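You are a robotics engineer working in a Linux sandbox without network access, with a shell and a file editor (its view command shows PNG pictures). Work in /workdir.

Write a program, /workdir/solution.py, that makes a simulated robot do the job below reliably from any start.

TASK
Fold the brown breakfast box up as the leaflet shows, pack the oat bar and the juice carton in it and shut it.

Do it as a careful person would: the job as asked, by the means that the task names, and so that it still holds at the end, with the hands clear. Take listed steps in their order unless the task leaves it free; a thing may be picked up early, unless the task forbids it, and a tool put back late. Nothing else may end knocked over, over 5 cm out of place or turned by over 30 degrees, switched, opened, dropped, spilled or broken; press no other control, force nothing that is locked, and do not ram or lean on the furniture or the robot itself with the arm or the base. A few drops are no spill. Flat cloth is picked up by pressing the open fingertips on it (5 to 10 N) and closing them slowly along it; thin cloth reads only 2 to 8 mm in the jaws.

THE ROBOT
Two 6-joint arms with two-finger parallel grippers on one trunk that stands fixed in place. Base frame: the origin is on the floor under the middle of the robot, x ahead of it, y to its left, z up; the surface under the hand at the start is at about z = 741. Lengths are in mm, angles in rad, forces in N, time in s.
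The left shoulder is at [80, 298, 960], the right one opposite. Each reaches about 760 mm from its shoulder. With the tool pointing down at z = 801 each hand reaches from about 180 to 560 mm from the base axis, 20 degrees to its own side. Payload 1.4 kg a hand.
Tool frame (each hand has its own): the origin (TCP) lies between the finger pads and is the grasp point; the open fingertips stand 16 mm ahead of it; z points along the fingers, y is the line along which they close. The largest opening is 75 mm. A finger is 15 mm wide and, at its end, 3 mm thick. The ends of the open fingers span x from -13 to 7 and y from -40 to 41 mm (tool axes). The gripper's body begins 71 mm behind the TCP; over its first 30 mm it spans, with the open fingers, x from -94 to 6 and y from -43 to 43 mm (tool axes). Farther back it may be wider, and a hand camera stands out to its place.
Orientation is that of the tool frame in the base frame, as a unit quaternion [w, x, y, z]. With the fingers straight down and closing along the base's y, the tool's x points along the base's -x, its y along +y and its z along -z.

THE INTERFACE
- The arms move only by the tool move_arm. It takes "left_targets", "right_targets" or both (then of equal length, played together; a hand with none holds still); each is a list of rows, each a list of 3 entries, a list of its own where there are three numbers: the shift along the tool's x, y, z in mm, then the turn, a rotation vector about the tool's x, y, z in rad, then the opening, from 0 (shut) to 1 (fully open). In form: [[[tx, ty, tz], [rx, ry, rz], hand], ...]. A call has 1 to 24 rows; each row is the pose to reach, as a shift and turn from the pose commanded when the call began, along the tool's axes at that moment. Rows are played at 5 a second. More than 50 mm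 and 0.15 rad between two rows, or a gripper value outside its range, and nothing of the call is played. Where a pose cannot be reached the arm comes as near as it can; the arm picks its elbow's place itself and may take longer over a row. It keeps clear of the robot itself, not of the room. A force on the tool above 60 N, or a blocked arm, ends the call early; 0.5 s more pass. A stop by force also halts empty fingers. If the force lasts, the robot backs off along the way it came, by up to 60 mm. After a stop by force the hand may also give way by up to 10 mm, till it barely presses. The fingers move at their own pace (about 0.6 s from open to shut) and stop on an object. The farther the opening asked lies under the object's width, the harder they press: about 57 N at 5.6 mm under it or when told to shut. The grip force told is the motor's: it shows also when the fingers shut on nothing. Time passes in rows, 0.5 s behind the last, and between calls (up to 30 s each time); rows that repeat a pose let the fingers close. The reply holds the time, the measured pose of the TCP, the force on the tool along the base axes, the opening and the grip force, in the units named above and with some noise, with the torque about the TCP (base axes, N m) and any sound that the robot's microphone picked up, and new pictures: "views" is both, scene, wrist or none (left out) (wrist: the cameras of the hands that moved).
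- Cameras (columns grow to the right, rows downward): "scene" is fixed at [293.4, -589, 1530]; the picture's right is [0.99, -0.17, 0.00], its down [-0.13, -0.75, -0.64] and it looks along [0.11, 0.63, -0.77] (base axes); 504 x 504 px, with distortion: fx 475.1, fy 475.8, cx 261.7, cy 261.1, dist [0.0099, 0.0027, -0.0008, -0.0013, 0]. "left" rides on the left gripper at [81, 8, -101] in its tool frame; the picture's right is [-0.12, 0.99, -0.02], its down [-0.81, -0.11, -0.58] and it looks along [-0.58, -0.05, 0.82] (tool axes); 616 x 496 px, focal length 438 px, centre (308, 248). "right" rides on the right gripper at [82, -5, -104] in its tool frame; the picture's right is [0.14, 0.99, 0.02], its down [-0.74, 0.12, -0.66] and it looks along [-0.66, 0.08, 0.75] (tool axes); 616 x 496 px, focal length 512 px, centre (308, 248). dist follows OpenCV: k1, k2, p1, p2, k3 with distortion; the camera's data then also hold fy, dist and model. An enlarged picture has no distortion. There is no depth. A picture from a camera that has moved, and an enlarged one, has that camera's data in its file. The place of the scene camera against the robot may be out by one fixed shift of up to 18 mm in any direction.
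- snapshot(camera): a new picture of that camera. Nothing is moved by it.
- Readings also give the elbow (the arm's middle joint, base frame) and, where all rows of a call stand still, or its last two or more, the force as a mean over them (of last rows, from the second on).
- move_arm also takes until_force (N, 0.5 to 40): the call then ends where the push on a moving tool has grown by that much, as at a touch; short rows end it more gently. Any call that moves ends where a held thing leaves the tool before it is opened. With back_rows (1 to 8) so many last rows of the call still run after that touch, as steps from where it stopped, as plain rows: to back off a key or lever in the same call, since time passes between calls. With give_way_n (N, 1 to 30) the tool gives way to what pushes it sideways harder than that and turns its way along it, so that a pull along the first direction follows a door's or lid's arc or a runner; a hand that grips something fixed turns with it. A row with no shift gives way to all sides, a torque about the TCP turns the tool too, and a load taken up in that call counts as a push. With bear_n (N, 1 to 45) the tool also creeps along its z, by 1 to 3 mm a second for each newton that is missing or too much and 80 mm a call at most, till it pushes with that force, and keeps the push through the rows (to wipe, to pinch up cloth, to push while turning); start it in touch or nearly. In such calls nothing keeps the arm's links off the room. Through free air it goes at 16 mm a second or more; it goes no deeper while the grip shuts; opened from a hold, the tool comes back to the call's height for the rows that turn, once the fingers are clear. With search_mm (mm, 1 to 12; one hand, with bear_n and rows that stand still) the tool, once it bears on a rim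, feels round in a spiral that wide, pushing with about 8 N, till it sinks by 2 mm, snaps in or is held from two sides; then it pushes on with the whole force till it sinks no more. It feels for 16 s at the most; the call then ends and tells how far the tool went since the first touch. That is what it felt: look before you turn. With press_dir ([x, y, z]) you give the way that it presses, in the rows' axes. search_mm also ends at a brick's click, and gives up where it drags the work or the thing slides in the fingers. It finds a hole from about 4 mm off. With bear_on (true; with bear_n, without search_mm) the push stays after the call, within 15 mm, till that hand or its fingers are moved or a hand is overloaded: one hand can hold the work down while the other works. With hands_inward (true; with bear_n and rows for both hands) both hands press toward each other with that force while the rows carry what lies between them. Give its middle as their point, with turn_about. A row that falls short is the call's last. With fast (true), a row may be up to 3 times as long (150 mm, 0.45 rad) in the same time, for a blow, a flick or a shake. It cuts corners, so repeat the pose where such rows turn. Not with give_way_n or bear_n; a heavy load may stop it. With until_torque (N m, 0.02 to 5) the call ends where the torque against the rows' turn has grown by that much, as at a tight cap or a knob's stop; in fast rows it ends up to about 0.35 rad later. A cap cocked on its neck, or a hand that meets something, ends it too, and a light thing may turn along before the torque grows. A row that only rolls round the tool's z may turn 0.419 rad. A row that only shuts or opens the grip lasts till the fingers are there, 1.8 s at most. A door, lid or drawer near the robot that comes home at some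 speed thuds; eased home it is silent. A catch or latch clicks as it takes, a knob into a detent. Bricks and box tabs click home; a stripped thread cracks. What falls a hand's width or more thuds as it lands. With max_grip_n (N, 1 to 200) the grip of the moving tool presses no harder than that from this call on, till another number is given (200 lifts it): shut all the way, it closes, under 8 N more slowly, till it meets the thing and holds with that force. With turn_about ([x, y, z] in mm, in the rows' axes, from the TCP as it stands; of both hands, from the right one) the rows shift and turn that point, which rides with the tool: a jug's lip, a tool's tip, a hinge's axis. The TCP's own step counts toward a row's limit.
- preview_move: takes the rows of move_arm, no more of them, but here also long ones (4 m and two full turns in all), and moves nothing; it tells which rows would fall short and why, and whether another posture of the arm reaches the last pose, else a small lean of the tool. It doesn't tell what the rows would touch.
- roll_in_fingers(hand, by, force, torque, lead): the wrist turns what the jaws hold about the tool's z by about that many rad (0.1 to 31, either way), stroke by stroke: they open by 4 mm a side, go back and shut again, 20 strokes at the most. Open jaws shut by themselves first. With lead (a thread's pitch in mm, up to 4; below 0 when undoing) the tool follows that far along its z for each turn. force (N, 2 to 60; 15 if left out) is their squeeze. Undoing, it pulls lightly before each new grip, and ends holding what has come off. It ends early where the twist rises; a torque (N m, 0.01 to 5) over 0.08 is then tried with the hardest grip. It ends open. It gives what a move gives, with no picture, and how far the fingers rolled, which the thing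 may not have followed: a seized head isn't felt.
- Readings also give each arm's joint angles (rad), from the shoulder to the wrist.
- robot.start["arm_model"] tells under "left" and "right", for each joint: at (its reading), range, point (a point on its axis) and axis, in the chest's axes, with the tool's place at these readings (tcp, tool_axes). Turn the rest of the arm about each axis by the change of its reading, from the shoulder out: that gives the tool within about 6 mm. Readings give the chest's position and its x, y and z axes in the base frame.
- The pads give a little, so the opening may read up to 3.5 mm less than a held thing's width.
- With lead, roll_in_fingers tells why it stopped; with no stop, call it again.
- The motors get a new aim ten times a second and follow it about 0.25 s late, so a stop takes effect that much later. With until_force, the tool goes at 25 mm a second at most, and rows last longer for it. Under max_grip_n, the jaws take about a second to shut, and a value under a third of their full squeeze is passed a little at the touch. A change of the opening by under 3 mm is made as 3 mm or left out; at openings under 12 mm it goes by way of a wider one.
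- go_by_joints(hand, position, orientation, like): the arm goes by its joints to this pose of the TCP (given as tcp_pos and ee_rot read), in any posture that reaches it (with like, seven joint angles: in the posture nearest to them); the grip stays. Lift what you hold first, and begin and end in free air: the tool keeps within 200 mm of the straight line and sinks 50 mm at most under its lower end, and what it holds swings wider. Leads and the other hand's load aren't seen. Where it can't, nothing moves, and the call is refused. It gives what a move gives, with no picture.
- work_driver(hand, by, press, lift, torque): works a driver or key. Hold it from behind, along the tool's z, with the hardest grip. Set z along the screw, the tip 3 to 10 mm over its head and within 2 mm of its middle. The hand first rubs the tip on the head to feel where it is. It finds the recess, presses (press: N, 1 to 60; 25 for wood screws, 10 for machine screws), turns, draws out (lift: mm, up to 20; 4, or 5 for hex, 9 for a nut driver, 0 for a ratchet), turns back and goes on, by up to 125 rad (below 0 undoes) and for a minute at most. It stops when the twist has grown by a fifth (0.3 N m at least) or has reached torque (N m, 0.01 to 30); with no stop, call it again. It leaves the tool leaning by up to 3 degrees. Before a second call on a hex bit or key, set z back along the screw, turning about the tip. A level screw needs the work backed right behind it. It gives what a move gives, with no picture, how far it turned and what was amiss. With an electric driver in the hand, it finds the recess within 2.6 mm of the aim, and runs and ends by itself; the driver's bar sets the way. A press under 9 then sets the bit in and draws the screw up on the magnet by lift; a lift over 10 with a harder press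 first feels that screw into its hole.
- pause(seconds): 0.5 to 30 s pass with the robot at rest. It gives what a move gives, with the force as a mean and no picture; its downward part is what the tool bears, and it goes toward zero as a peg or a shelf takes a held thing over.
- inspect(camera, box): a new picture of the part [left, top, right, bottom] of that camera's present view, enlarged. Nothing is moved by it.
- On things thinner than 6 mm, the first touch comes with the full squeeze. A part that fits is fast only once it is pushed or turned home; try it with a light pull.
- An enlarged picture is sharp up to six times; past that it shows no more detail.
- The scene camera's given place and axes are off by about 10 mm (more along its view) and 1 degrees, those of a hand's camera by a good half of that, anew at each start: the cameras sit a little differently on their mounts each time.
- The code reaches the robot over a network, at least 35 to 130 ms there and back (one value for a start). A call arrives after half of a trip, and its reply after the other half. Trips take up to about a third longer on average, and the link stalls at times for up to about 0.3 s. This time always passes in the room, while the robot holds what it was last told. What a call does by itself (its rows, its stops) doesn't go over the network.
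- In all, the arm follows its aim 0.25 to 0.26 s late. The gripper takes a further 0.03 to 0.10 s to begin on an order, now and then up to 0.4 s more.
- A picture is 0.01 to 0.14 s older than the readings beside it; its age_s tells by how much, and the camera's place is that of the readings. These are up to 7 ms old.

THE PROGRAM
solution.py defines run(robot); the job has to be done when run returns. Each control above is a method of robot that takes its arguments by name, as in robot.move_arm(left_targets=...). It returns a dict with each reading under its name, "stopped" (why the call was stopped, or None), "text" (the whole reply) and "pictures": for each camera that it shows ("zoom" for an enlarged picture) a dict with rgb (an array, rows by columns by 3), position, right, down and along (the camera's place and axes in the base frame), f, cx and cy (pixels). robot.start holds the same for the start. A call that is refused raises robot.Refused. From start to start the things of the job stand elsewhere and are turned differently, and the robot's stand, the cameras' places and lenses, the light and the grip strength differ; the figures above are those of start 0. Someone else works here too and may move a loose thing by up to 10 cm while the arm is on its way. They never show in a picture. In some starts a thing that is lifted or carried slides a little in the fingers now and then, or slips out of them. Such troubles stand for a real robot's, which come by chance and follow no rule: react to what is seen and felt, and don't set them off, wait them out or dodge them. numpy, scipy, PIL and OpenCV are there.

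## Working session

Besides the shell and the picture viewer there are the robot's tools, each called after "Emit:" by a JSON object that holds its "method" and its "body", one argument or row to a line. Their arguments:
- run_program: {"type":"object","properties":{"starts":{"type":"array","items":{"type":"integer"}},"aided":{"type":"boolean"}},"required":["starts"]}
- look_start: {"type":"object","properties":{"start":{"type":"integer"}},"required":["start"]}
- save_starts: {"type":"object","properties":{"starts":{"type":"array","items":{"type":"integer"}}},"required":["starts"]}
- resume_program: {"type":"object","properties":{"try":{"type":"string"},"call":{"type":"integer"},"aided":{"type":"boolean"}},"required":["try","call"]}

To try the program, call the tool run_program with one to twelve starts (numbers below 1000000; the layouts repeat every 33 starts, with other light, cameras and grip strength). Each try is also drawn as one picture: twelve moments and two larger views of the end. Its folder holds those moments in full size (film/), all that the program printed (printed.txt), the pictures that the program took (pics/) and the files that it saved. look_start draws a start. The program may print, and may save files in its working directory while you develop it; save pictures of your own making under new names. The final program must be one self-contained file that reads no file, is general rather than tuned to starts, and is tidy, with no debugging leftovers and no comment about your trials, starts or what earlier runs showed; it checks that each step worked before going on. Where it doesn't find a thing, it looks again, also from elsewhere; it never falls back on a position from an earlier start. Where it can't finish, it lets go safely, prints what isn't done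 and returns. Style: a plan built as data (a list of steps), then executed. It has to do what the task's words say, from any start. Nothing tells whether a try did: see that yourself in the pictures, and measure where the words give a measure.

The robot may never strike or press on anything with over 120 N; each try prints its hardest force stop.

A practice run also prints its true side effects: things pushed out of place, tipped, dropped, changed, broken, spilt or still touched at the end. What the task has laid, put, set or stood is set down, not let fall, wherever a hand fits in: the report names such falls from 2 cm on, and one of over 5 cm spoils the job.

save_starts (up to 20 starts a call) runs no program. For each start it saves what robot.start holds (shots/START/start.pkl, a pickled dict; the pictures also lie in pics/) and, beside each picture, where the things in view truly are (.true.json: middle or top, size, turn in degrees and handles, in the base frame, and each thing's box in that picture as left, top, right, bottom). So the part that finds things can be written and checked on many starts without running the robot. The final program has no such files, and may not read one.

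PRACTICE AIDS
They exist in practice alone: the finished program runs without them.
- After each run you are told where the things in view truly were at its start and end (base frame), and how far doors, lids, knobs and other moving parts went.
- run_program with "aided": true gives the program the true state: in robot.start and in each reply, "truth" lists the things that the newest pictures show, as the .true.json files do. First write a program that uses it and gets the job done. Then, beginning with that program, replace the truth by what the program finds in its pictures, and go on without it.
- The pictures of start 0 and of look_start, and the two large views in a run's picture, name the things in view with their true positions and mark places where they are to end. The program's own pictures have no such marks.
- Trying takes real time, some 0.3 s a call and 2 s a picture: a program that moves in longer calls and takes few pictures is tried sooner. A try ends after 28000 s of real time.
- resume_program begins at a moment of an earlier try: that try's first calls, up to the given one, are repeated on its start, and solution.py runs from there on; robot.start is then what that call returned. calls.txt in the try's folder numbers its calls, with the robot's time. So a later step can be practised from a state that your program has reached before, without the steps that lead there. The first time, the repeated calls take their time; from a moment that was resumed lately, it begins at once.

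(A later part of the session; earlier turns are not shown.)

View /workdir/w/e.png

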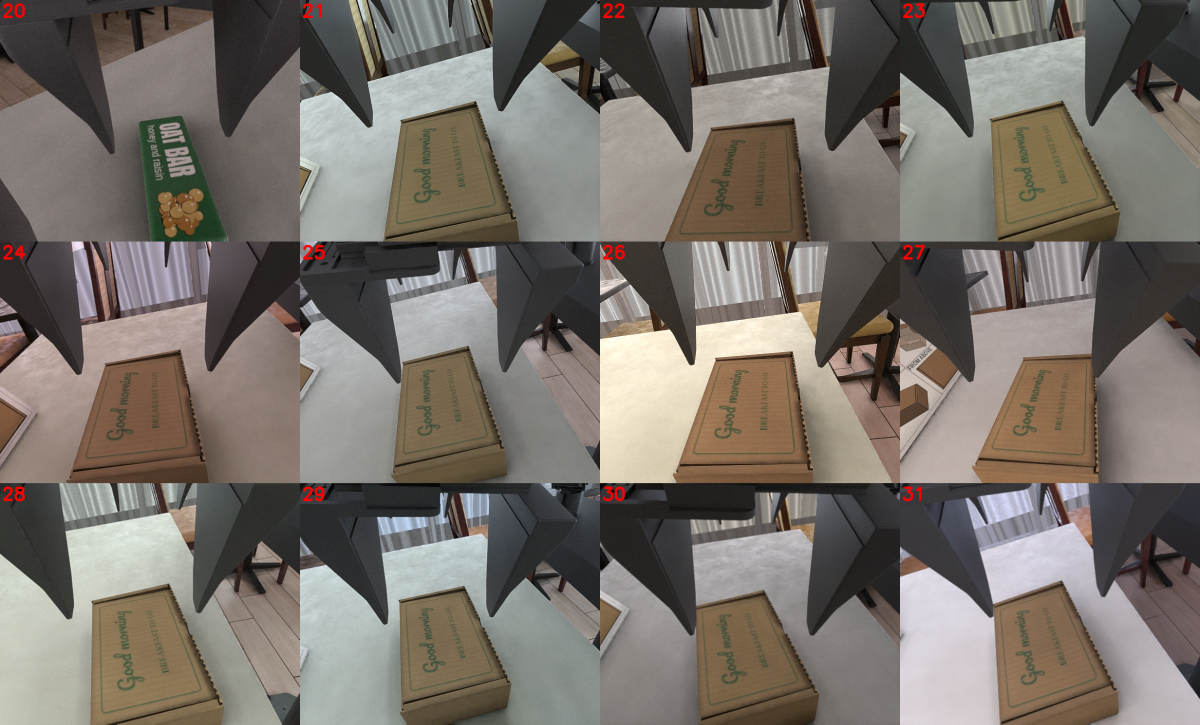

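Emit:
{"method": "run_program", "body": {
  "starts": [20,31],
  "aided": true
}}

```text
start 20: the program ran to its end; ended at 295 s after 140 calls; force stops 0; side effects: none; picture: runs/183_start20/film.png
truly, at the start (base frame, mm): brown breakfast box middle [355.0, 126.0, 732.0], turned -83.0 degrees; oat bar middle [248.0, 452.0, 739.0], turned -122.0 degrees; brown breakfast box inside top [359.0, 126.0, 733.0], turned -83.0 degrees; juice carton middle [422.0, -290.0, 746.0], turned -113.0 degrees; brown breakfast box left outer wall middle [337.0, 267.0, 732.0], turned to 0.0 degrees (shut 90.0, open 0.0); brown breakfast box left wall top middle [333.0, 305.0, 732.0], turned to 0.0 degrees (shut 90.0, open 0.0); brown breakfast box left front ear middle [239.0, 247.0, 732.0], turned to -0.0 degrees (shut 90.0, open 0.0); brown breakfast box left inner wall middle [328.0, 342.0, 732.0], turned to 0.0 degrees (shut 90.0, open 0.0); brown breakfast box left back ear middle [437.0, 272.0, 732.0], turned to 0.0 degrees (shut 90.0, open 0.0); brown breakfast box front wall middle [255.0, 113.0, 732.0], turned to 0.0 degrees (shut 90.0, open 0.0); brown breakfast box back wall middle [456.0, 138.0, 732.0], turned to -0.0 degrees (shut 90.0, open 0.0); brown breakfast box left lid wing middle [540.0, 273.0, 732.0], turned to 0.0 degrees (shut 90.0, open 0.0); brown breakfast box lid middle [554.0, 151.0, 732.0], turned to 0.0 degrees (shut 90.0, open 0.0); brown breakfast box right outer wall middle [373.0, -16.0, 732.0], turned to 0.0 degrees (shut 90.0, open 0.0); brown breakfast box right back ear middle [471.0, 4.0, 732.0], turned to 0.0 degrees (shut 90.0, open 0.0); brown breakfast box right lid wing middle [570.0, 29.0, 732.0], turned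 to 0.0 degrees (shut 90.0, open 0.0)
truly, at the end (base frame, mm): brown breakfast box middle [355.0, 126.0, 732.0], turned -83.0 degrees; oat bar middle [248.0, 452.0, 739.0], turned -122.0 degrees; brown breakfast box inside top [359.0, 126.0, 733.0], turned -83.0 degrees; juice carton middle [422.0, -290.0, 746.0], turned -113.0 degrees; brown breakfast box left inner wall middle [328.0, 342.0, 732.0], turned to 0.0 degrees (shut 90.0, open 0.0); brown breakfast box left wall top middle [333.0, 305.0, 732.0], turned to 0.0 degrees (shut 90.0, open 0.0); brown breakfast box right outer wall middle [373.0, -16.0, 732.0], turned to 0.0 degrees (shut 90.0, open 0.0); brown breakfast box right wall top middle [378.0, -54.0, 732.0], turned to 0.0 degrees (shut 90.0, open 0.0); brown breakfast box right inner wall middle [382.0, -91.0, 732.0], turned to 0.0 degrees (shut 90.0, open 0.0); brown breakfast box left front ear middle [239.0, 247.0, 732.0], turned to -0.0 degrees (shut 90.0, open 0.0); brown breakfast box right back ear middle [471.0, 4.0, 732.0], turned to 0.0 degrees (shut 90.0, open 0.0); brown breakfast box left outer wall middle [337.0, 267.0, 732.0], turned to 0.0 degrees (shut 90.0, open 0.0); brown breakfast box right front ear middle [273.0, -21.0, 732.0], turned to -0.0 degrees (shut 90.0, open 0.0); brown breakfast box back wall middle [456.0, 138.0, 732.0], turned to -0.0 degrees (shut 90.0, open 0.0); brown breakfast box front wall middle [255.0, 113.0, 732.0], turned to 0.0 degrees (shut 90.0, open 0.0); brown breakfast box left back ear middle [437.0, 272.0, 732.0], turned to 0.0 degrees (shut 90.0, open 0.0)
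truly, parts that move: brown breakfast box left outer wall turns from 90 (shut) to 0 (open) degrees: 0 at the start, 0 to 0 on the way, 0 at the end; brown breakfast box left wall top turns from 90 (shut) to 0 (open) degrees: 0 at the start, 0 to 0 on the way, 0 at the end; brown breakfast box left front ear turns from 90 (shut) to 0 (open) degrees: -0 at the start, -0 to -0 on the way, -0 at the end; brown breakfast box left inner wall turns from 90 (shut) to 0 (open) degrees: 0 at the start, 0 to 0 on the way, 0 at the end; brown breakfast box left back ear turns from 90 (shut) to 0 (open) degrees: 0 at the start, 0 to 0 on the way, 0 at the end; brown breakfast box front wall turns from 90 (shut) to 0 (open) degrees: 0 at the start, 0 to 0 on the way, 0 at the end; brown breakfast box back wall turns from 90 (shut) to 0 (open) degrees: -0 at the start, -0 to -0 on the way, -0 at the end; brown breakfast box left lid wing turns from 90 (shut) to 0 (open) degrees: 0 at the start, 0 to 0 on the way, 0 at the end
Could not put the oat bar aside (attempt 1): a pose was out of reach.
Could not put the oat bar aside (attempt 2): a pose was out of reach.
Could not put the oat bar aside (attempt 3): a pose was out of reach.
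TROUBLE 140 could not put the oat bar aside ['carry_out:48']

start 31: the program ran to its end; ended at 752 s after 301 calls; force stops 0; side effects: none; picture: runs/183_start31/film.png
truly, at the start (base frame, mm): brown breakfast box middle [532.0, 43.0, 741.0], turned 37.0 degrees; oat bar middle [671.0, 359.0, 748.0], turned 144.0 degrees; brown breakfast box inside top [529.0, 46.0, 742.0], turned 37.0 degrees; juice carton middle [437.0, -244.0, 754.0], turned -119.0 degrees; brown breakfast box tuck flap middle [353.0, 279.0, 741.0], turned to -0.0 degrees (shut 90.0, open 0.0); brown breakfast box right lid wing middle [508.0, 278.0, 741.0], turned to 0.0 degrees (shut 90.0, open 0.0); brown breakfast box lid middle [411.0, 203.0, 741.0], turned to 0.0 degrees (shut 90.0, open 0.0); brown breakfast box left front ear middle [484.0, -118.0, 741.0], turned to -0.0 degrees (shut 90.0, open 0.0)
truly, at the end (base frame, mm): brown breakfast box middle [328.0, 35.0, 741.0], turned -90.0 degrees; oat bar middle [520.0, 449.0, 748.0], turned -169.0 degrees; brown breakfast box inside top [332.0, 35.0, 742.0], turned -90.0 degrees; juice carton middle [588.0, -330.0, 754.0], turned -93.0 degrees; brown breakfast box right wall top middle [327.0, -146.0, 741.0], turned to -0.0 degrees (shut 90.0, open 0.0); brown breakfast box right outer wall middle [327.0, -108.0, 741.0], turned to 0.0 degrees (shut 90.0, open 0.0); brown breakfast box right inner wall middle [327.0, -184.0, 741.0], turned to -0.0 degrees (shut 90.0, open 0.0); brown breakfast box left outer wall middle [329.0, 178.0, 741.0], turned to 0.0 degrees (shut 90.0, open 0.0); brown breakfast box left wall top middle [330.0, 215.0, 741.0], turned to 0.0 degrees (shut 90.0, open 0.0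); brown breakfast box right front ear middle [228.0, -100.0, 741.0], turned to -0.0 degrees (shut 90.0, open 0.0); brown breakfast box left back ear middle [429.0, 169.0, 741.0], turned to 0.0 degrees (shut 90.0, open 0.0); brown breakfast box right back ear middle [427.0, -101.0, 741.0], turned to 0.0 degrees (shut 90.0, open 0.0); brown breakfast box left inner wall middle [330.0, 253.0, 741.0], turned to 0.0 degrees (shut 90.0, open 0.0); brown breakfast box left front ear middle [230.0, 170.0, 741.0], turned to 0.0 degrees (shut 90.0, open 0.0); brown breakfast box back wall middle [430.0, 34.0, 741.0], turned to -0.0 degrees (shut 90.0, open 0.0); brown breakfast box front wall middle [228.0, 35.0, 741.0], turned to -0.0 degrees (shut 90.0, open 0.0)
truly, parts that move: brown breakfast box tuck flap turns from 90 (shut) to 0 (open) degrees: -0 at the start, -0 to 0.1 on the way, 0.1 at the end; brown breakfast box right lid wing turns from 90 (shut) to 0 (open) degrees: 0 at the start, 0 to 0.1 on the way, 0 at the end; brown breakfast box lid turns from 90 (shut) to 0 (open) degrees: 0 at the start, 0 to 0 on the way, -0 at the end; brown breakfast box left front ear turns from 90 (shut) to 0 (open) degrees: -0 at the start, -0 to 0.1 on the way, 0 at the end; brown breakfast box left lid wing turns from 90 (shut) to 0 (open) degrees: 0 at the start, 0 to 0.2 on the way, 0.1 at the end; brown breakfast box back wall turns from 90 (shut) to 0 (open) degrees: -0 at the start, -0 to -0 on the way, -0 at the end; brown breakfast box right back ear turns from 90 (shut) to 0 (open) degrees: 0 at the start, 0 to 0 on the way, 0 at the end; brown breakfast box left back ear turns from 90 (shut) to 0 (open) degrees: 0 at the start, 0 to 0.1 on the way, 0 at the end
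Could not square the blank (attempt 1): the left arm cannot reach [660. 160. 745.].
done 624s
```

```bash
cd /workdir && ls runs | tail -5 && cat runs/183_start20/printed.txt | cut -c1-260 | tail -60
```

```text
182_start29
182_start30
182_start31
183_start20
183_start31
Could not put the oat bar aside (attempt 1): a pose was out of reach.
Could not put the oat bar aside (attempt 2): a pose was out of reach.
Could not put the oat bar aside (attempt 3): a pose was out of reach.
TROUBLE 140 could not put the oat bar aside ['carry_out:48']
```

```bash
cd /workdir && cat src/g_prepare.py
```

```text
# ------------------------------------------------------------------------------ getting ready

# For the right hand: where its camera stands and which way it looks.
SURVEY = [(350, -220, -85), (250, -350, -10), (230, -150, 15), (300, -300, 80)]
# For the right hand: the offset of the point looked at, swing, way of the lean, lean, distance.
TOUR = [(90, 0, 90, 35, 40, 290), (90, 0, 60, 70, 20, 340), (90, 0, 90, 0, 50, 290), (0, 0, 80, 0, 30, 320),
        (0, -110, 60, -70, 50, 280), (60, 0, 90, -70, 50, 280), (0, -60, 0, -30, 10, 330), (60, 0, -90, -70, 20, 300),
        (60, 0, -90, 0, 0, 320), (90, 0, -90, 0, 40, 290), (0, -110, -90, 35, 50, 280), (0, -110, -30, 70, 50, 330),
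        (0, 40, -90, 70, 55, 280)]

# For the right hand: where a thing may wait, the best place first.
ASIDE = [(585, -335), (500, -370), (400, -370), (520, -440), (400, -480)]
GENTLE = 3.6  # the least grip on the things to pack


def survey(job, side):
    views = []
    for x, y, way in SURVEY:
        job.fly(side, shift(x + 80 * cos(way), side * (y + 80 * sin(way)), 975) @ aim(180 + side * way, 180, 3), FULL)
        views.append(job.view(side))
    job.rest(side)
    return views


def learn_the_place(job):
    """Finds the flat blank and the two things, and calibrates both arms on the blank."""
    for side in sorted(NAMES, key=lambda side: side * job.arms[side].goal[1, 3]):
        job.rest(side)
    views = {side: survey(job, side) for side in NAMES}
    for side, camera in job.cameras.items():
        camera.learn_white(views[side])
    rough, _ = find_flat(views[1] + views[-1], shift(380, 0, 740), 280, range(-180, 180, 4))
    calibration = Calibration(list(job.cameras.values()), rough)
    middle = apply(rough, (0, 40, 0))
    for side, camera in job.cameras.items():
        for dx, dy, *way in TOUR:
            point = np.clip(middle[0], 370, 410) + dx, side * (np.clip(side * middle[1] - 60, -150, 30) + dy), 740
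            with suppress(Trouble):
                if job.face(side, np.array(point), *way):
                    views[side].append(job.view(side))
                    calibration.add(views[side][-1])
        job.rest(side)
        camera.arm.learn_lag(views[side])
    if min(map(calibration.agreeing, job.cameras.values())) < 7:
        raise Trouble("the views of the blank do not agree")
    job.box, job.level = Box(calibration.place), calibration.place[2, 3]
    job.near, job.far = apply(job.box.pose, RIM_POINT)[:, 0].min() + 10, max(farthest(job.box.pose) + 8, 630)
    for arm in job.arms.values():
        arm.goal = arm.base @ arm.tool(arm.true_joints(arm.wanted)) @ TIP
    for view in views[1] + views[-1]:
        view.pose = view.camera.pose(view)
    for item in job.items.values():
        guess_item(job, item, views[1] + views[-1])


def farthest(pose):
    return apply(pose, RIM_POINT)[:, 0].max()


def guess_item(job, item, views):
    """Takes the place that the most views agree on."""
    spots = [spot for view in views if (spot := item.spot(view, job.level))]
    if spots:
        def backing(spot):
            return sum(merit * max(0, 1 - norm(place - spot[1]) / 70) for merit, place, _ in spots)
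        item.pose = shift(*max(spots, key=backing)[1])
    return bool(spots)


def side_of(job, item):
    return 1 if item.pose[1, 3] < job.box.pose[1, 3] else -1


def find_item(job, item):
    """Measures a thing from close by, and looks round for it if it is not there."""
    for _ in range(4):
        error = np.inf
        if item.pose is not None:
            side = side_of(job, item)
            views = [job.view(side) for swing in (55, -55) if job.face(side, item.pose[:3, 3], swing, distance=290)]
            error = item.measure(views, job.level)
        if error < 2.5:
            return
        if np.isinf(error):
            for side in job.free_sides():
                job.rest(side)
            guess_item(job, item, [view for side in job.free_sides() for view in survey(job, side)])
    raise Trouble(f"the {item.name} is not to be found")


def grip_pose(item, flip, lean, slant=0):
    """The fingertips' pose in a thing's own frame, for a shallow grip across its middle."""
    orientation = rz(flip) @ rx(slant) @ aim(0, 0, lean)
    height = max(6.5 + item.size[1] / 2 * abs(sin(slant)), item.size[2] - 15) + .1 * lean
    along = orientation[:3, 2]
    return shift(*(0, 0, item.size[2] / 2) + along * (height - item.size[2] / 2) / along[2]) @ orientation


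def take(job, item, grip):
    """Grips a thing. Gives up, with the hand above it, if it has been moved meanwhile."""
    side, before = side_of(job, item), item.pose
    arm, opening = job.arms[side], min(item.size[1] + 24, FULL)
    job.fly(side, before @ grip @ shift(z=-45), opening)
    if not item.seen_at(before, job.view(side), 9):
        return False
    job.go(side, grip, frame=before, speed=50)
    job.rig.settle(arm)
    clasp(job, side, abs(grip[:3, 1]) @ item.size)
    if not holds(job, side, item):
        job.let_go(side, opening, 45)
        return False
    return True


def clasp(job, side, width):
    """Closes the jaws on a soft thing till they just hold it.

    The jaws make no stroke under 3 mm, and one that starts from a light touch can crush a carton, whatever their limit.
    So each stroke starts from clear of the thing, and ends 1 mm narrower than the last.
    """
    arm = job.arms[side]
    job.go(side, At(opening=width + 4), dwell=3, max_grip_n=GENTLE)
    for _ in range(16):
        if arm.squeeze > GENTLE:
            return
        for opening in arm.width + np.array([6, 2, -.1]):
            job.go(side, At(opening=min(opening, FULL)), dwell=1, max_grip_n=200)


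def holds(job, side, item):
    arm = job.arms[side]
    return -8 < arm.width - item.size[1] < 14 and arm.squeeze > GENTLE / 3


def place_aside(job, side):
    """The best place beside the blank that it does not sweep over on its way to lying square."""
    places = [job.stand_at(x, y * side, job.bearing(side, (x, y * side))) for x, y in ASIDE]
    if job.box.angles["back wall"] > 45:
        return places[0]
    card = np.vstack([apply(stage, RIM_POINT) for stage in squaring(job, np.linspace(0, 1, 12))])
    return max(places, key=lambda place: min((abs(apply(inv(place), card)[:, :2]) - (60, 26)).max(1).min(), 15))


def is_aside(job, item):
    place = place_aside(job, side_of(job, item))
    return apart(place, item.pose)[0] < 25 and abs(wrap(heading(item.pose) - heading(place), 180)) < 25


def way_aside(job, item, side):
    """A grip, and the places and height by which it takes a thing aside or, failing that, nearer to hand.

    A thing that can only be gripped askew is not lifted, but slid.
    """
    arm, options = job.arms[side], []
    router = Router(arm, job.arms[-side], job.blocks()[1:2], FULL)
    for flip, lean, slant in itertools.product((0, 180), (-22, -10, 5, 15, 22, 28, 35), (0, 7, -7, 14, -14, 21, -21)):
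        grip, handy = grip_pose(item, flip, lean, slant), job.stand_at(440, -300 * side, 180 - flip)
        distance, angle = apart(item.pose, handy)
        goals = [(40, blend(item.pose, handy, 1 / max(1, distance / 110, angle / 60)))]
        goals += [(0, place_aside(job, side) @ rz(-flip))] * (abs(slant) < 10)
        for cost, goal in goals:
            places = [blend(item.pose, goal, share) for share in np.linspace(0, 1, 6)]
            postures = [arm.solve(place @ grip @ shift(z=-back)) for place in places for back in (0, 50)]
            if all(q is not None and q[2] > .45 for q in postures):
                room = router.gaps(np.array(postures)).min()
                cost += 2 * abs(slant) + abs(lean - 12) / 3 + max(0, 20 - room)
                options += [(cost, grip, places, 18 * (abs(slant) < 10))] * bool(room > 0)
    if not options:
        raise Trouble(f"the {item.name} is out of reach")
    return min(options, key=lambda option: option[0])[1:]


def put_aside(job, name):
    """Moves a thing, just above the table, to where it is out of the way and easy to take."""
    item = job.items[name]
    for _ in range(7):
        find_item(job, item)
        side = side_of(job, item)
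        if is_aside(job, item):
            return
        grip, places, lift = way_aside(job, item, side)
        if take(job, item, grip):
            carried = [At(place @ shift(z=lift) @ grip, force=(0, 0, item.weight * bool(lift))) for place in places]
            job.go(side, carried[0], *carried, frame=BASE, speed=80, laden=True)
            job.go(side, places[-1] @ grip, frame=BASE, speed=30)
            job.let_go(side, FULL, 50)
            item.pose = places[-1]
    raise Trouble(f"the {name} is still in the way")


# Where a fingertip can move the blank: x, y, the way that it pushes, and how far off that way it can push.
TOP_SEATS = [(x, y, 0, 120) for y, row in ((-95, (-70, 0, 70)), (0, (-215, -140, 140, 215)), (100, (-70, 0, 70)),
                                           (205, (-120, 0, 120)), (290, (0,))) for x in row]
RIM_SEATS = [(side * x, y, 90 + side * (way - 90), spread) for side in NAMES for x, y, way, spread in (
    (70, -139, 90, 18), (171, -105, 180, 18), (171, -72, 135, 58), (232, -65, 92, 18), (254, 0, 180, 18),
    (232, 65, -92, 18), (171, 72, -135, 58), (137, 157, 137, 18), (161, 215, 180, 18), (96, 264, -145, 50),
    (50, 332, -90, 18))]


def look_at_blank(job):
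    views = [job.view(side) for side in NAMES
             if job.face(side, apply(job.box.pose, (0, 40, 0)) - (0, 100 * side, 0), distance=320)]
    rough, _ = find_flat(views, job.box.pose, 140, range(-40, 41, 4))
    job.adopt(Fit(Box(job.stand_at(*rough[:2, 3], heading(rough))), views, (8, 8, .01, .01, .01, 3), idle=.5))


def squaring(job, shares):
    """Poses of the blank on its way to lying square before the robot, clear of the leaflet's stand."""
    stages = [blend(job.box.pose, job.stand_at(min(job.far - 330, 325), 10, -91), share) for share in shares]
    limit = max(job.far, farthest(job.box.pose))
    return [shift(min(0, limit - farthest(stage))) @ stage for stage in stages]


def lies_square(job, leeway):
    distance, angle = apart(*squaring(job, (0, 1)))
    return distance < 10 * leeway and angle < 2.5 * leeway


def square_blank(job):
    """Slides the blank till it lies before the robot with its lid pointing away.

    Two fingertips press on top of it. Where they slip on the card, they push on its rim instead.
    """
    def travelled(start, end):
        return (apply(end, RIM_POINT) - apply(start, RIM_POINT)).ravel()

    look_at_blank(job)
    on_top, overshoot = True, 1.1
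    for attempt in range(12):
        if lies_square(job, 1 + attempt / 5):
            return
        distance, angle = apart(*squaring(job, (0, 1)))
        stages = squaring(job, np.linspace(0, min(overshoot, 40 / max(angle, 1), 170 / distance), 6))
        paths = slide_paths(job, stages, on_top)
        job.rest(-1)
        for side, path in paths.items():
            job.fly(side, path[0], 0)
        job.box.pose = stages[4]
        job.together(paths, frame=BASE, speed=55)
        look_at_blank(job)
        meant, made = travelled(stages[0], stages[-1]), travelled(stages[0], job.box.pose)
        followed = made @ meant / (meant @ meant)
        if followed < .4 and abs(meant).max() > 35:
            on_top, overshoot = not on_top, 1.1
        else:
            overshoot = 1 / np.clip(followed, .5, 1)
    raise Trouble("the blank does not slide into place")


def slide_paths(job, stages, on_top):
    """For both hands, waypoints that set a fingertip on or beside the blank, take it through the stages and leave it.

    Of the pairs of seats within reach, it takes the one that best overcomes the table's friction.
    """
    def wrench(point, force):
        (x, y, _), (fx, fy, _) = np.subtract(point, middle), force
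        return fx, fy, (x * fy - y * fx) / radius

    def track(side, x, y, way, spread):
        def pose(stage, back=0, up=0):
            return shift(*apply(stage @ shift(x, y) @ rz(way), (-back, 0, height + up))) @ aim(yaw, bearing, lean)

        arm, points = job.arms[side], np.array([apply(stage, (x, y, 0)) for stage in stages])
        bearing, lean = job.bearing(side, points[2]), np.interp(norm(points - arm.shoulder, axis=1).max(), (380, 520), (0, 20))
        yaw = bearing + 65 * side
        if not on_top:  # fingers that lie along a slit of the rim wedge in it
            yaw += np.clip(wrap(heading(stages[3]) + 90 - yaw, 180), -45, 45)
        poses = [pose(stages[0], run_up), *map(pose, stages)]
        postures = [arm.solve(each, SLACK) for each in poses]
        if any(q is None for q in postures) or points[:, 0].min() < job.near:
            return None
        if Router(arm, job.arms[-side], obstacles, 0).gaps(np.array(postures))[:, :-1].min() < 25:
            return None
        drags = unit(np.diff(np.vstack([2 * points[0] - points[1], points]), axis=0))
        inward = drags @ apply(rz(bearing), X)  # friction lifts a finger that is drawn in, and presses down one that is pushed out
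        presses = np.full(len(drags), 7) if on_top else 1.7 + inward
        sliding = [At(each, force=pull * drag - press * Z) for each, drag, press in zip(poses[1:], drags, presses)]
        path = [pose(stages[0], run_up, 25), poses[0], At(poses[0], force=-presses[0] * Z), *sliding, sliding[-1],
                At(poses[-1], force=-presses[-1] * Z), pose(stages[-1], run_up), pose(stages[-1], run_up, 28)]
        strain = max(norm(point[:2] - (400, stage[1, 3] * .6 - 190 * side)) for point, stage in zip(points, stages))
        pushes = [wrench((x, y, 0), apply(rz(way + off), X)) for off in (-spread, 0, spread)]
        return path, strain + 150 * (not on_top) * max(0, -inward.min()), pushes, arm.balls(np.array(postures), 0)

    def cost(pair):
        _, strains, pushes, (right, left) = zip(*pair)
        gap = (norm(right[:, :, None] - left[:, None], axis=-1) - BALLS[:, 4:5] - BALLS[:, 4]).min()
        effects = np.c_[np.vstack(pushes), np.full(6, 0 if on_top else .06)].T  # the last row counts the effort
        lack = np.mean([nnls(effects, np.r_[need, 0])[1] for need in needs])
        return sum(strains) + 100 * max(0, 55 - gap) + 2500 * lack

    seats, height, run_up, pull = (TOP_SEATS, 5, 0, 3.2) if on_top else (RIM_SEATS, 2, 18, 2)
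    middle, radius, obstacles = np.array([0, 65, 0]), 150, job.blocks()[1:-len(PANELS)]
    steps = [inv(before) @ after for before, after in zip(stages[::2], stages[1::2])]
    needs = [unit(apply(step, middle) - middle + radius * rotvec(step)) for step in steps]
    pairs = list(itertools.product(*(filter(None, [track(side, *seat) for seat in seats]) for side in NAMES)))
    if not pairs:
        raise Trouble("the blank is out of reach")
    return {side: path for side, (path, *_) in zip(NAMES, min(pairs, key=cost))}
```

```bash
cd /workdir && cat src/c_arm.py
```

```text
# ---------------------------------------------------------------------------------- the arms

FULL = 75.
TIP = shift(0.5, 0, 14)
TOOL = shift(-44, 0, -166.3) @ DOWN
LOWEST = np.array([-2.583, -1.536, .035, -1.536, .035, -2.059])
HIGHEST = np.array([3.019, 2.059, 3.054, 1.536, 3.107, 2.059])
STIFFNESS = np.array([80, 80, 80, 10, 10, 10.])               # N m per rad
FRICTION = np.array([6, 7.6, 6.8, 20, 19, 20]) / 1e3          # rad that a moving joint trails
LOAD_FRICTION = np.array([0, 2.15, 2.15, 10, 12, 0]) / 1e3    # the same, per N m of load
FLEX = np.array([1, 1.2, 0, 6, 6, 6]) / 1e3                   # rad per N m that the motor doesn't read
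PLAY = np.array([2.8, 2.8, 2.8, 6.5, 6.5, 6.5]) / 1e3         # rad of backlash to either side
MASSES = [(1, (0, 0, 132), 1.5), (2, (122, 0, 50), 1.), (3, (0, 0, -50), .5), (4, (0, 0, -35), .4),
          (5, (0, 0, -75), .7)]
SLACK = .15
TRUNK = Block(shift(58, 0, 830), np.array([100, 360, 45]))

# Balls that cover an arm: link, x, y, z, radius, and which way the ball moves as the jaws open.
BALLS = np.array(
    [(1, 0, 0, z, 44, 0) for z in (130, 200, 264)]
    + [(2, x, 0, 60, r, 0) for x, r in ((30, 36), (80, 35), (125, 35), (165, 35), (205, 42), (248, 48))]
    + [(3, 44, 0, -36, 37, 0), (3, 71, 0, -76, 38, 0), (4, 5, 0, 0, 37, 0)]
    + [(6, -43, 0, -145, 33, 0), (6, -44, 0, -110, 32, 0)]
    + [(6, x, y, -86, 15, 0) for x in (-82, -45, -8) for y in (-30, 30)]
    + [(6, x, 0, z, r, 0) for x, z, r in ((25, -108, 9), (45, -110, 8), (65, -114, 8), (90, -118, 17))]
    + [(6, x, y * jaw, z, r, jaw) for jaw in (-1, 1) for x, y, z, r in
       ((0, 1, 9, 5), (-3, 2, -5, 6), (-10, 4, -22, 10), (-3, 10, -52, 12), (-40, 8, -50, 12), (-82, 12, -65, 10))],
    float)


class Arm:
    """Kinematics of one arm, its calibration, and what it was last told."""

    def __init__(self, side, reply):
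        self.side, self.name = side, NAMES[side]
        self.shoulder = np.array([60, -300 * side, 960.])
        self.joints = [(shift(*self.shoulder), 2, side, 0), (shift(20), 1, 1, 0), (shift(z=264), 1, 1, np.pi / 2),
                       (shift(245, 0, 60), 1, 1, np.pi / 2), (shift(z=-74), 0, -side, np.pi / 2),
                       (np.eye(4), 2, -side, 0)]
        self.set_errors(np.zeros(23))
        self.friction, self.sag = np.ones(6), np.zeros(6)
        self.read(reply)
        self.command, self.wanted = self.q.copy(), self.q.copy()
        self.motion, self.trim, self.wrench = np.zeros(6), np.zeros(6), np.zeros(6)
        self.goal, self.opening = self.tip(), FULL
        self.in_step = False

    def set_errors(self, errors):
        """Takes the errors of the shoulder's place, the camera's mount, the joints' zeros, flex and play."""
        self.errors = errors
        self.base = shift(*errors[3:6]) @ about(self.shoulder, turn((errors[:3] + (0, -16, 0)) / 1e3))
        self.mount = shift(*errors[9:12]) @ turn(errors[6:9] / 1e3)
        self.zeros = errors[12:18] / 1e3
        self.flex = FLEX + np.r_[0, errors[[18, 19, 20, 20, 20]]] / 1e3
        self.play = PLAY + np.repeat(errors[21:], 3) / 1e3

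    def read(self, reply):
        pose = shift(*reply[f"{self.name}_tcp_pos"])
        pose[:3, :3] = Rotation.from_quat(np.roll(reply[f"{self.name}_ee_rot"], -1)).as_matrix()
        q = self.inverse(pose)
        self.q = np.delete(reply[f"{self.name}_joint angles"], 2) if q is None else q
        self.width, self.squeeze = reply[f"{self.name}_opening"], reply[f"{self.name}_grip_force"]

    def frames(self, q):
        """The poses of the six links and the tool, for one set of joint angles or many."""
        pose, frames = np.eye(4), []
        for (offset, axis, sign, zero), angle in zip(self.joints, np.transpose(q)):
            pose = pose @ offset @ spin(axis, sign * (angle - zero))
            frames.append(pose)
        return np.stack(frames + [pose @ TOOL], -3)

    def tool(self, q):
        return self.frames(q)[-1]

    def inverse(self, tool):
        wrist = tool @ inv(TOOL)
        x, y, z = wrist[:3, 3] - self.shoulder
        bearing = np.arctan2(y, x)
        rest = spin(2, -bearing) @ wrist
        pitch, roll = np.arctan2(rest[0, 2], rest[2, 2]), np.arctan2(rest[1, 0], rest[1, 1])
        out, up = np.hypot(x, y) - 20 + 74 * np.sin(pitch), z + 74 * np.cos(pitch)
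        upper, fore = 264, np.hypot(245, 60)
        bend = (out ** 2 + up ** 2 - upper ** 2 - fore ** 2) / (2 * upper * fore)
        if abs(bend) > 1:
            return None
        lift = np.arctan2(out, up) - np.arctan2(fore * np.sqrt(1 - bend ** 2), upper + fore * bend)
        elbow = np.arccos(bend) + np.arctan2(60, 245)
        return np.array([self.side * bearing, lift, elbow, pitch + np.pi - lift - elbow,
                         np.pi / 2 + self.side * np.arcsin(np.clip(rest[1, 2], -1, 1)), -self.side * roll])

    def statics(self, q):
        """The torques of gravity on the joints, and the Jacobian (m, rad) of the fingertips."""
        frames = self.frames(q)
        axes = np.array([sign * frame[:3, axis] for (_, axis, sign, _), frame in zip(self.joints, frames)])
        origins, gravity = frames[:6, :3, 3], np.zeros(6)
        for link, centre, mass in MASSES:
            lever = apply(frames[link], centre) - origins
            gravity[:link + 1] += (9.81e-3 * mass * (lever[:, 0] * axes[:, 1] - lever[:, 1] * axes[:, 0]))[:link + 1]
        return gravity, np.hstack([np.cross(axes, (frames[6] @ TIP)[:3, 3] - origins) / 1e3, axes]).T

    def true_joints(self, q, motion=0, wrench=np.zeros(6)):
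        gravity, jacobian = self.statics(q)
        load = gravity - jacobian.T @ wrench
        return q + self.zeros + self.flex * load + self.play * np.clip(load / .25 - motion, -1, 1)

    def tip(self):
        """Where the middle between the fingertips truly is."""
        return self.base @ self.tool(self.true_joints(self.q, self.motion, self.wrench)) @ TIP

    def solve(self, tip, slack=0.):
        """The joint readings that put the fingertips at a pose, or None if it is out of reach.

        A wrist joint at its end may leave the hand's turn short by `slack` rad.
        """
        exact = self.inverse(inv(self.base) @ tip @ inv(TIP))
        if exact is None:
            return None
        exact = 2 * exact - self.true_joints(exact)
        q = exact.clip(LOWEST + .07, HIGHEST - .07)
        if (abs(q - exact) > np.repeat((0, slack), 3)).any():
            return None
        for _ in range(2 * int((q != exact).any())):
            lack = ((self.tool(exact) - self.tool(q)) @ TIP)[:3, 3]
            q[:3] += np.linalg.solve(self.statics(q)[1][:3, :3], lack / 1e3)
        return q

    def order(self, q, wrench):
        """The command that brings the soft joints to q while the hand exerts a wrench."""
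        self.motion = np.clip(self.motion + (q - self.wanted) / .002, -1, 1)
        self.wanted, self.wrench = q, wrench
        gravity, jacobian = self.statics(q)
        torque = jacobian.T @ wrench
        lead = self.motion * self.friction * (FRICTION + LOAD_FRICTION * abs(gravity - torque))
        lead += self.true_joints(q) - self.true_joints(q, self.motion, wrench)
        return np.clip(q + lead + (torque - self.sag * gravity) / STIFFNESS + self.trim, LOWEST + .04, HIGHEST - .04)

    def lack(self):
        """What the joints still lack of the posture that is wanted."""
        return self.true_joints(self.wanted) - self.true_joints(self.q, self.motion, self.wrench)

    def halt(self):
        """Drops what was wanted, so that the next move begins where the hand is."""
        self.wanted, self.goal, self.wrench, self.trim = self.q, self.tip(), np.zeros(6), np.zeros(6)

    def off_goal(self):
        return apart(self.tip(), self.goal)[0]

    def insist(self, share=.7):
        """Makes the next commands lead by more, where something holds the hand back."""
        self.trim = np.clip(self.trim + share * self.lack(), -.12, .12)

    def relax(self):
        self.trim = np.zeros(6)

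    def learn_lag(self, views):
        """Learns each joint's friction and sag from how far it lagged its command in some views."""
        lags = np.array([view.command - view.q for view in views])
        gravity = np.array([self.statics(view.q)[0] for view in views])
        rubs = np.array([view.motion for view in views]) * (FRICTION + LOAD_FRICTION * abs(gravity))
        for joint, noise in enumerate(FRICTION / 3):
            causes = np.c_[rubs[:, joint], -gravity[:, joint] / STIFFNESS[joint]] / noise
            rows, values = np.vstack([causes, np.diag([3, 25])]), np.r_[lags[:, joint] / noise, 3, 0]
            self.friction[joint], self.sag[joint] = np.linalg.lstsq(rows, values, rcond=None)[0]

    def balls(self, q, opening):
        local = np.c_[BALLS[:, 1:4], np.ones(len(BALLS))]
        local[:, 1] += BALLS[:, 5] * opening / 2
        frames = self.base @ self.frames(q + self.zeros)
        return np.einsum("...kij,kj->...ki", frames[..., BALLS[:, 0].astype(int), :3, :], local)


class Router:
    """Finds a way through free air for one arm, by its joints."""

    def __init__(self, arm, other, blocks, opening):
        self.arm, self.opening = arm, opening
        self.other = other.balls(other.q, other.opening)
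        self.to_block = inv(np.array([block.pose for block in [TRUNK] + blocks]))[:, :3]
        self.half = np.array([block.half for block in [TRUNK] + blocks])

    def gaps(self, q):
        """For each posture, the gap to each block and to the other arm."""
        balls, radii = self.arm.balls(q, self.opening), BALLS[:, 4]
        local = np.einsum("bij,nkj->nkbi", self.to_block[..., :3], balls[:, 6:]) + self.to_block[..., 3]
        blocks = (norm(np.maximum(abs(local) - self.half, 0), axis=-1) - radii[6:, None]).min(1)
        other = (norm(balls[:, :, None] - self.other, axis=-1) - radii[:, None] - radii).min((1, 2))
        return np.c_[blocks, other - 18]

    def length(self, start, end):
        return norm(self.arm.balls(start, 0) - self.arm.balls(end, 0), axis=-1).max(-1)

    def route(self, start, end):
        """The postures to pass, ending with `end`. Near its ends the way may be as tight as they are."""
        ends = np.array([start, end])
        at_ends = self.gaps(ends) - 2

        def free(first, second, margin):
            q = np.linspace(first, second, int(self.length(first, second) / 14) + 3)
            allowed = [gap + .25 * self.length(q, posture)[:, None] for posture, gap in zip(ends, at_ends)]
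            return (self.gaps(q) >= np.minimum(np.minimum(*allowed), margin)).all()

        if free(start, end, 22):
            return [end]
        random = np.random.default_rng(0)
        detours = [(out, -up, fold * up, 0, 0, 0) for out in (.25, 0, -.25, -.5) for up in (.05, .3, .6) for fold in (0, 1)]
        detours += list(random.normal(size=(30, 6)) * random.uniform(.1, .45, (30, 1)))
        vias = (np.linspace(start, end, 5)[:, None] + detours).reshape(-1, 6)
        vias = vias.clip(LOWEST + (1, .9, .45, .5, .25, .15), HIGHEST - (1, .3, .4, .1, .25, .15))
        vias = vias[self.gaps(vias).min(1) > 22]
        vias = vias[np.argsort(self.length(vias, start) + self.length(vias, end))]
        for margin in (22, 10):
            after, before = [], []
            for via in vias:
                from_start, to_end = free(start, via, margin), free(via, end, margin)
                if from_start and to_end:
                    return [via, end]
                after += [via] * int(from_start)
                before += [via] * int(to_end)
            for first, second in itertools.product(after[:45:3], before[:45:3]):
                if free(first, second, margin):
                    return [first, second, end]
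        raise Trouble(f"the {self.arm.name} arm finds no free way")


# A waypoint: the fingertips' pose, the opening, and the force and moment (N m) to exert there.
# A pose or an opening that is left out stays as it is.
At = namedtuple("At", "pose opening force moment", defaults=(None, None, (0, 0, 0), (0, 0, 0)))


class Rig:
    """Moves the arms along true poses, making up for their soft joints."""

    def __init__(self, robot):
        self.robot = robot
        self.arms = {side: Arm(side, robot.start) for side in NAMES}
        self.clicks = 0

    def call(self, control, **arguments):
        try:
            reply = getattr(self.robot, control)(**arguments)
        except self.robot.Refused as refusal:
            raise Trouble(f"{control} was refused: {refusal}") from refusal
        if "left_tcp_pos" in reply:
            for arm in self.arms.values():
                arm.read(reply)
        self.clicks += sum(line.count("click") for line in reply["text"].splitlines() if line.startswith("heard"))
        return reply

    def play(self, rows, laden=False, **options):
        """Sends {arm: [(joint command, opening), ...]} to the robot. `laden` tells that a thing is carried.

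        The robot also stops where card merely slides off a finger. The rows then go on from there.
        """
        stops = 0
        while any(rows.values()):
            targets = {}
            for arm, steps in rows.items():
                start = inv(arm.tool(arm.command))
                moves = [(start @ arm.tool(q), opening) for q, opening in steps[:24]]
                targets[f"{arm.name}_targets"] = [[move[:3, 3].tolist(), rotvec(move).tolist(), opening / FULL]
                                                  for move, opening in moves]
            reply = self.call("move_arm", **targets, **options)
            reason = reply["stopped"]
            if not reason:
                rows = self.rows_left(rows, reply["text"])
                continue
            slid, stops = re.search(r"row (\d+).*held thing", reason), stops + 1
            first, count = int(slid[1]) - 1 if slid else 0, max(map(len, rows.values()))
            rows = {arm: rows.get(arm, [(arm.command, arm.opening)] * count)[first:] for arm in self.arms.values()}
            self.lose_step(rows)
            lost = any(f"{arm.name} hand" in reason and steps[0][1] == 0 and not 1.3 < arm.width < 11
                       for arm, steps in rows.items())
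            if not slid or lost or laden or stops > 8:
                self.give_up(rows, reason.split(";")[0])
            lead_in = {arm: [] for arm in rows}
            self.extend(lead_in, {arm: steps[0][0] for arm, steps in rows.items()})
            rows = {arm: [(q, steps[0][1]) for q, _ in lead_in[arm]] + steps for arm, steps in rows.items()}

    def rows_left(self, rows, text):
        """Notes which rows a call has played. It ends at a row that falls short, if only by a lean of the tool."""
        shorts = re.findall(r"(\w+) hand out of reach.*?row (\d+)(.*)", text)
        played = int(shorts[0][1]) if shorts else 24
        for arm, steps in rows.items():
            arm.command = steps[:played][-1][0]
        short = [arm for arm in rows for name, _, _ in shorts if name == arm.name]
        if any("by 0.0 mm" not in lack for _, _, lack in shorts):
            self.lose_step(short)
            self.give_up(rows, "a pose was out of reach")
        for arm in short:
            self.resume_step(arm)
        return {arm: steps[played:] for arm, steps in rows.items()}

    @staticmethod
    def lose_step(arms):
        """Notes that arms no longer follow their last command, but hold where they are."""
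        for arm in arms:
            arm.command, arm.in_step = arm.q, False

    @staticmethod
    def give_up(arms, reason):
        for arm in arms:
            arm.halt()
        raise Trouble(reason)

    @staticmethod
    def extend(rows, commands):
        """Adds one command for each arm to the rows, in as many rows as the robot needs for it."""
        last = {arm: rows[arm][-1][0] if rows[arm] else arm.command for arm in rows}
        steps = np.array([apart(arm.tool(last[arm]), arm.tool(commands[arm])) for arm in rows])
        count = int((steps / (46, 8)).max()) + 1
        for arm in rows:
            rows[arm] += [(q, arm.opening) for q in np.linspace(last[arm], commands[arm], count + 1)[1:]]

    def move(self, paths, frame, speed=150, dwell=0, **options):
        """Takes arms together along straight lines through their waypoints, given in a frame."""
        rows = {arm: [] for arm in paths}
        for index in range(max(map(len, paths.values()))):
            legs, seconds = {}, 0
            for arm, path in paths.items():
                point = path[min(index, len(path) - 1)]
                point = point if isinstance(point, At) else At(point)
                goal = arm.goal if point.pose is None else frame @ point.pose
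                wrench = np.r_[frame[:3, :3] @ point.force, frame[:3, :3] @ point.moment]
                arm.opening = arm.opening if point.opening is None else float(point.opening)
                legs[arm] = arm.goal, goal, arm.wrench, wrench
                distance, angle = apart(arm.goal, goal)
                seconds = max(seconds, distance / speed, angle / 35, norm((wrench - arm.wrench)[:3]) / 20)
            for share in np.linspace(0, 1, max(1, int(np.ceil(5 * seconds - .01))) + 1)[1:]:
                commands = {}
                for arm, (start, goal, before, after) in legs.items():
                    arm.goal = blend(start, goal, share)
                    q = arm.solve(arm.goal, SLACK)
                    if q is None:
                        raise Trouble(f"the {arm.name} arm cannot reach {arm.goal[:3, 3].round()}")
                    commands[arm] = arm.order(q, before + share * (after - before))
                self.extend(rows, commands)
        self.play({arm: steps + steps[-1:] * dwell for arm, steps in rows.items()}, **options)

    def resume_step(self, arm):
        """Gives an arm an absolute command for where it is, so that the relative ones add up again."""
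        tool = arm.tool(arm.command)
        self.call("go_by_joints", hand=arm.name, position=tool[:3, 3].tolist(),
                  orientation=np.roll(Rotation.from_matrix(tool[:3, :3]).as_quat(), 1).tolist(),
                  like=np.insert(arm.command, 2, 0).tolist())
        arm.in_step = True

    def travel(self, arm, tip, blocks, opening=None):
        """Takes an arm through free air to a pose, round the blocks and the other arm."""
        end = arm.solve(tip, SLACK)
        if end is None:
            raise Trouble(f"the {arm.name} arm cannot reach {tip[:3, 3].round()}")
        opening = arm.opening if opening is None else float(opening)
        router = Router(arm, self.arms[-arm.side], blocks, max(opening, arm.opening))
        route = router.route(arm.wanted, end)
        if not arm.in_step:
            self.resume_step(arm)
        rows, arm.opening, arm.goal, arm.trim = {arm: []}, opening, tip, np.zeros(6)
        for via in route:
            start = arm.wanted
            count = int(max(router.length(start, via) / 26, norm(via - start) / .1)) + 3
            for share in (1 - cos(np.linspace(0, 180, count)[1:])) / 2:
                self.extend(rows, {arm: arm.order(start + share * (via - start), np.zeros(6))})
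        self.play({arm: rows[arm] + rows[arm][-1:]})

    def settle(self, arm):
        """Works off what a hand still lacks of its goal."""
        for _ in range(2):
            error = arm.lack()
            if arm.off_goal() < .8:
                return
            off = abs(error) > np.array([1, 1, 1, 2, 2, 6]) * 1.2e-3
            onward = np.sign(error) * arm.motion > .9
            arm.motion = np.where(off, np.sign(error), arm.motion)
            fresh = np.where(onward, arm.command + error, arm.order(arm.wanted, arm.wrench))
            rows = {arm: []}
            self.extend(rows, {arm: np.where(off, fresh, arm.command)})
            self.play({arm: rows[arm] + rows[arm][-1:]})
```

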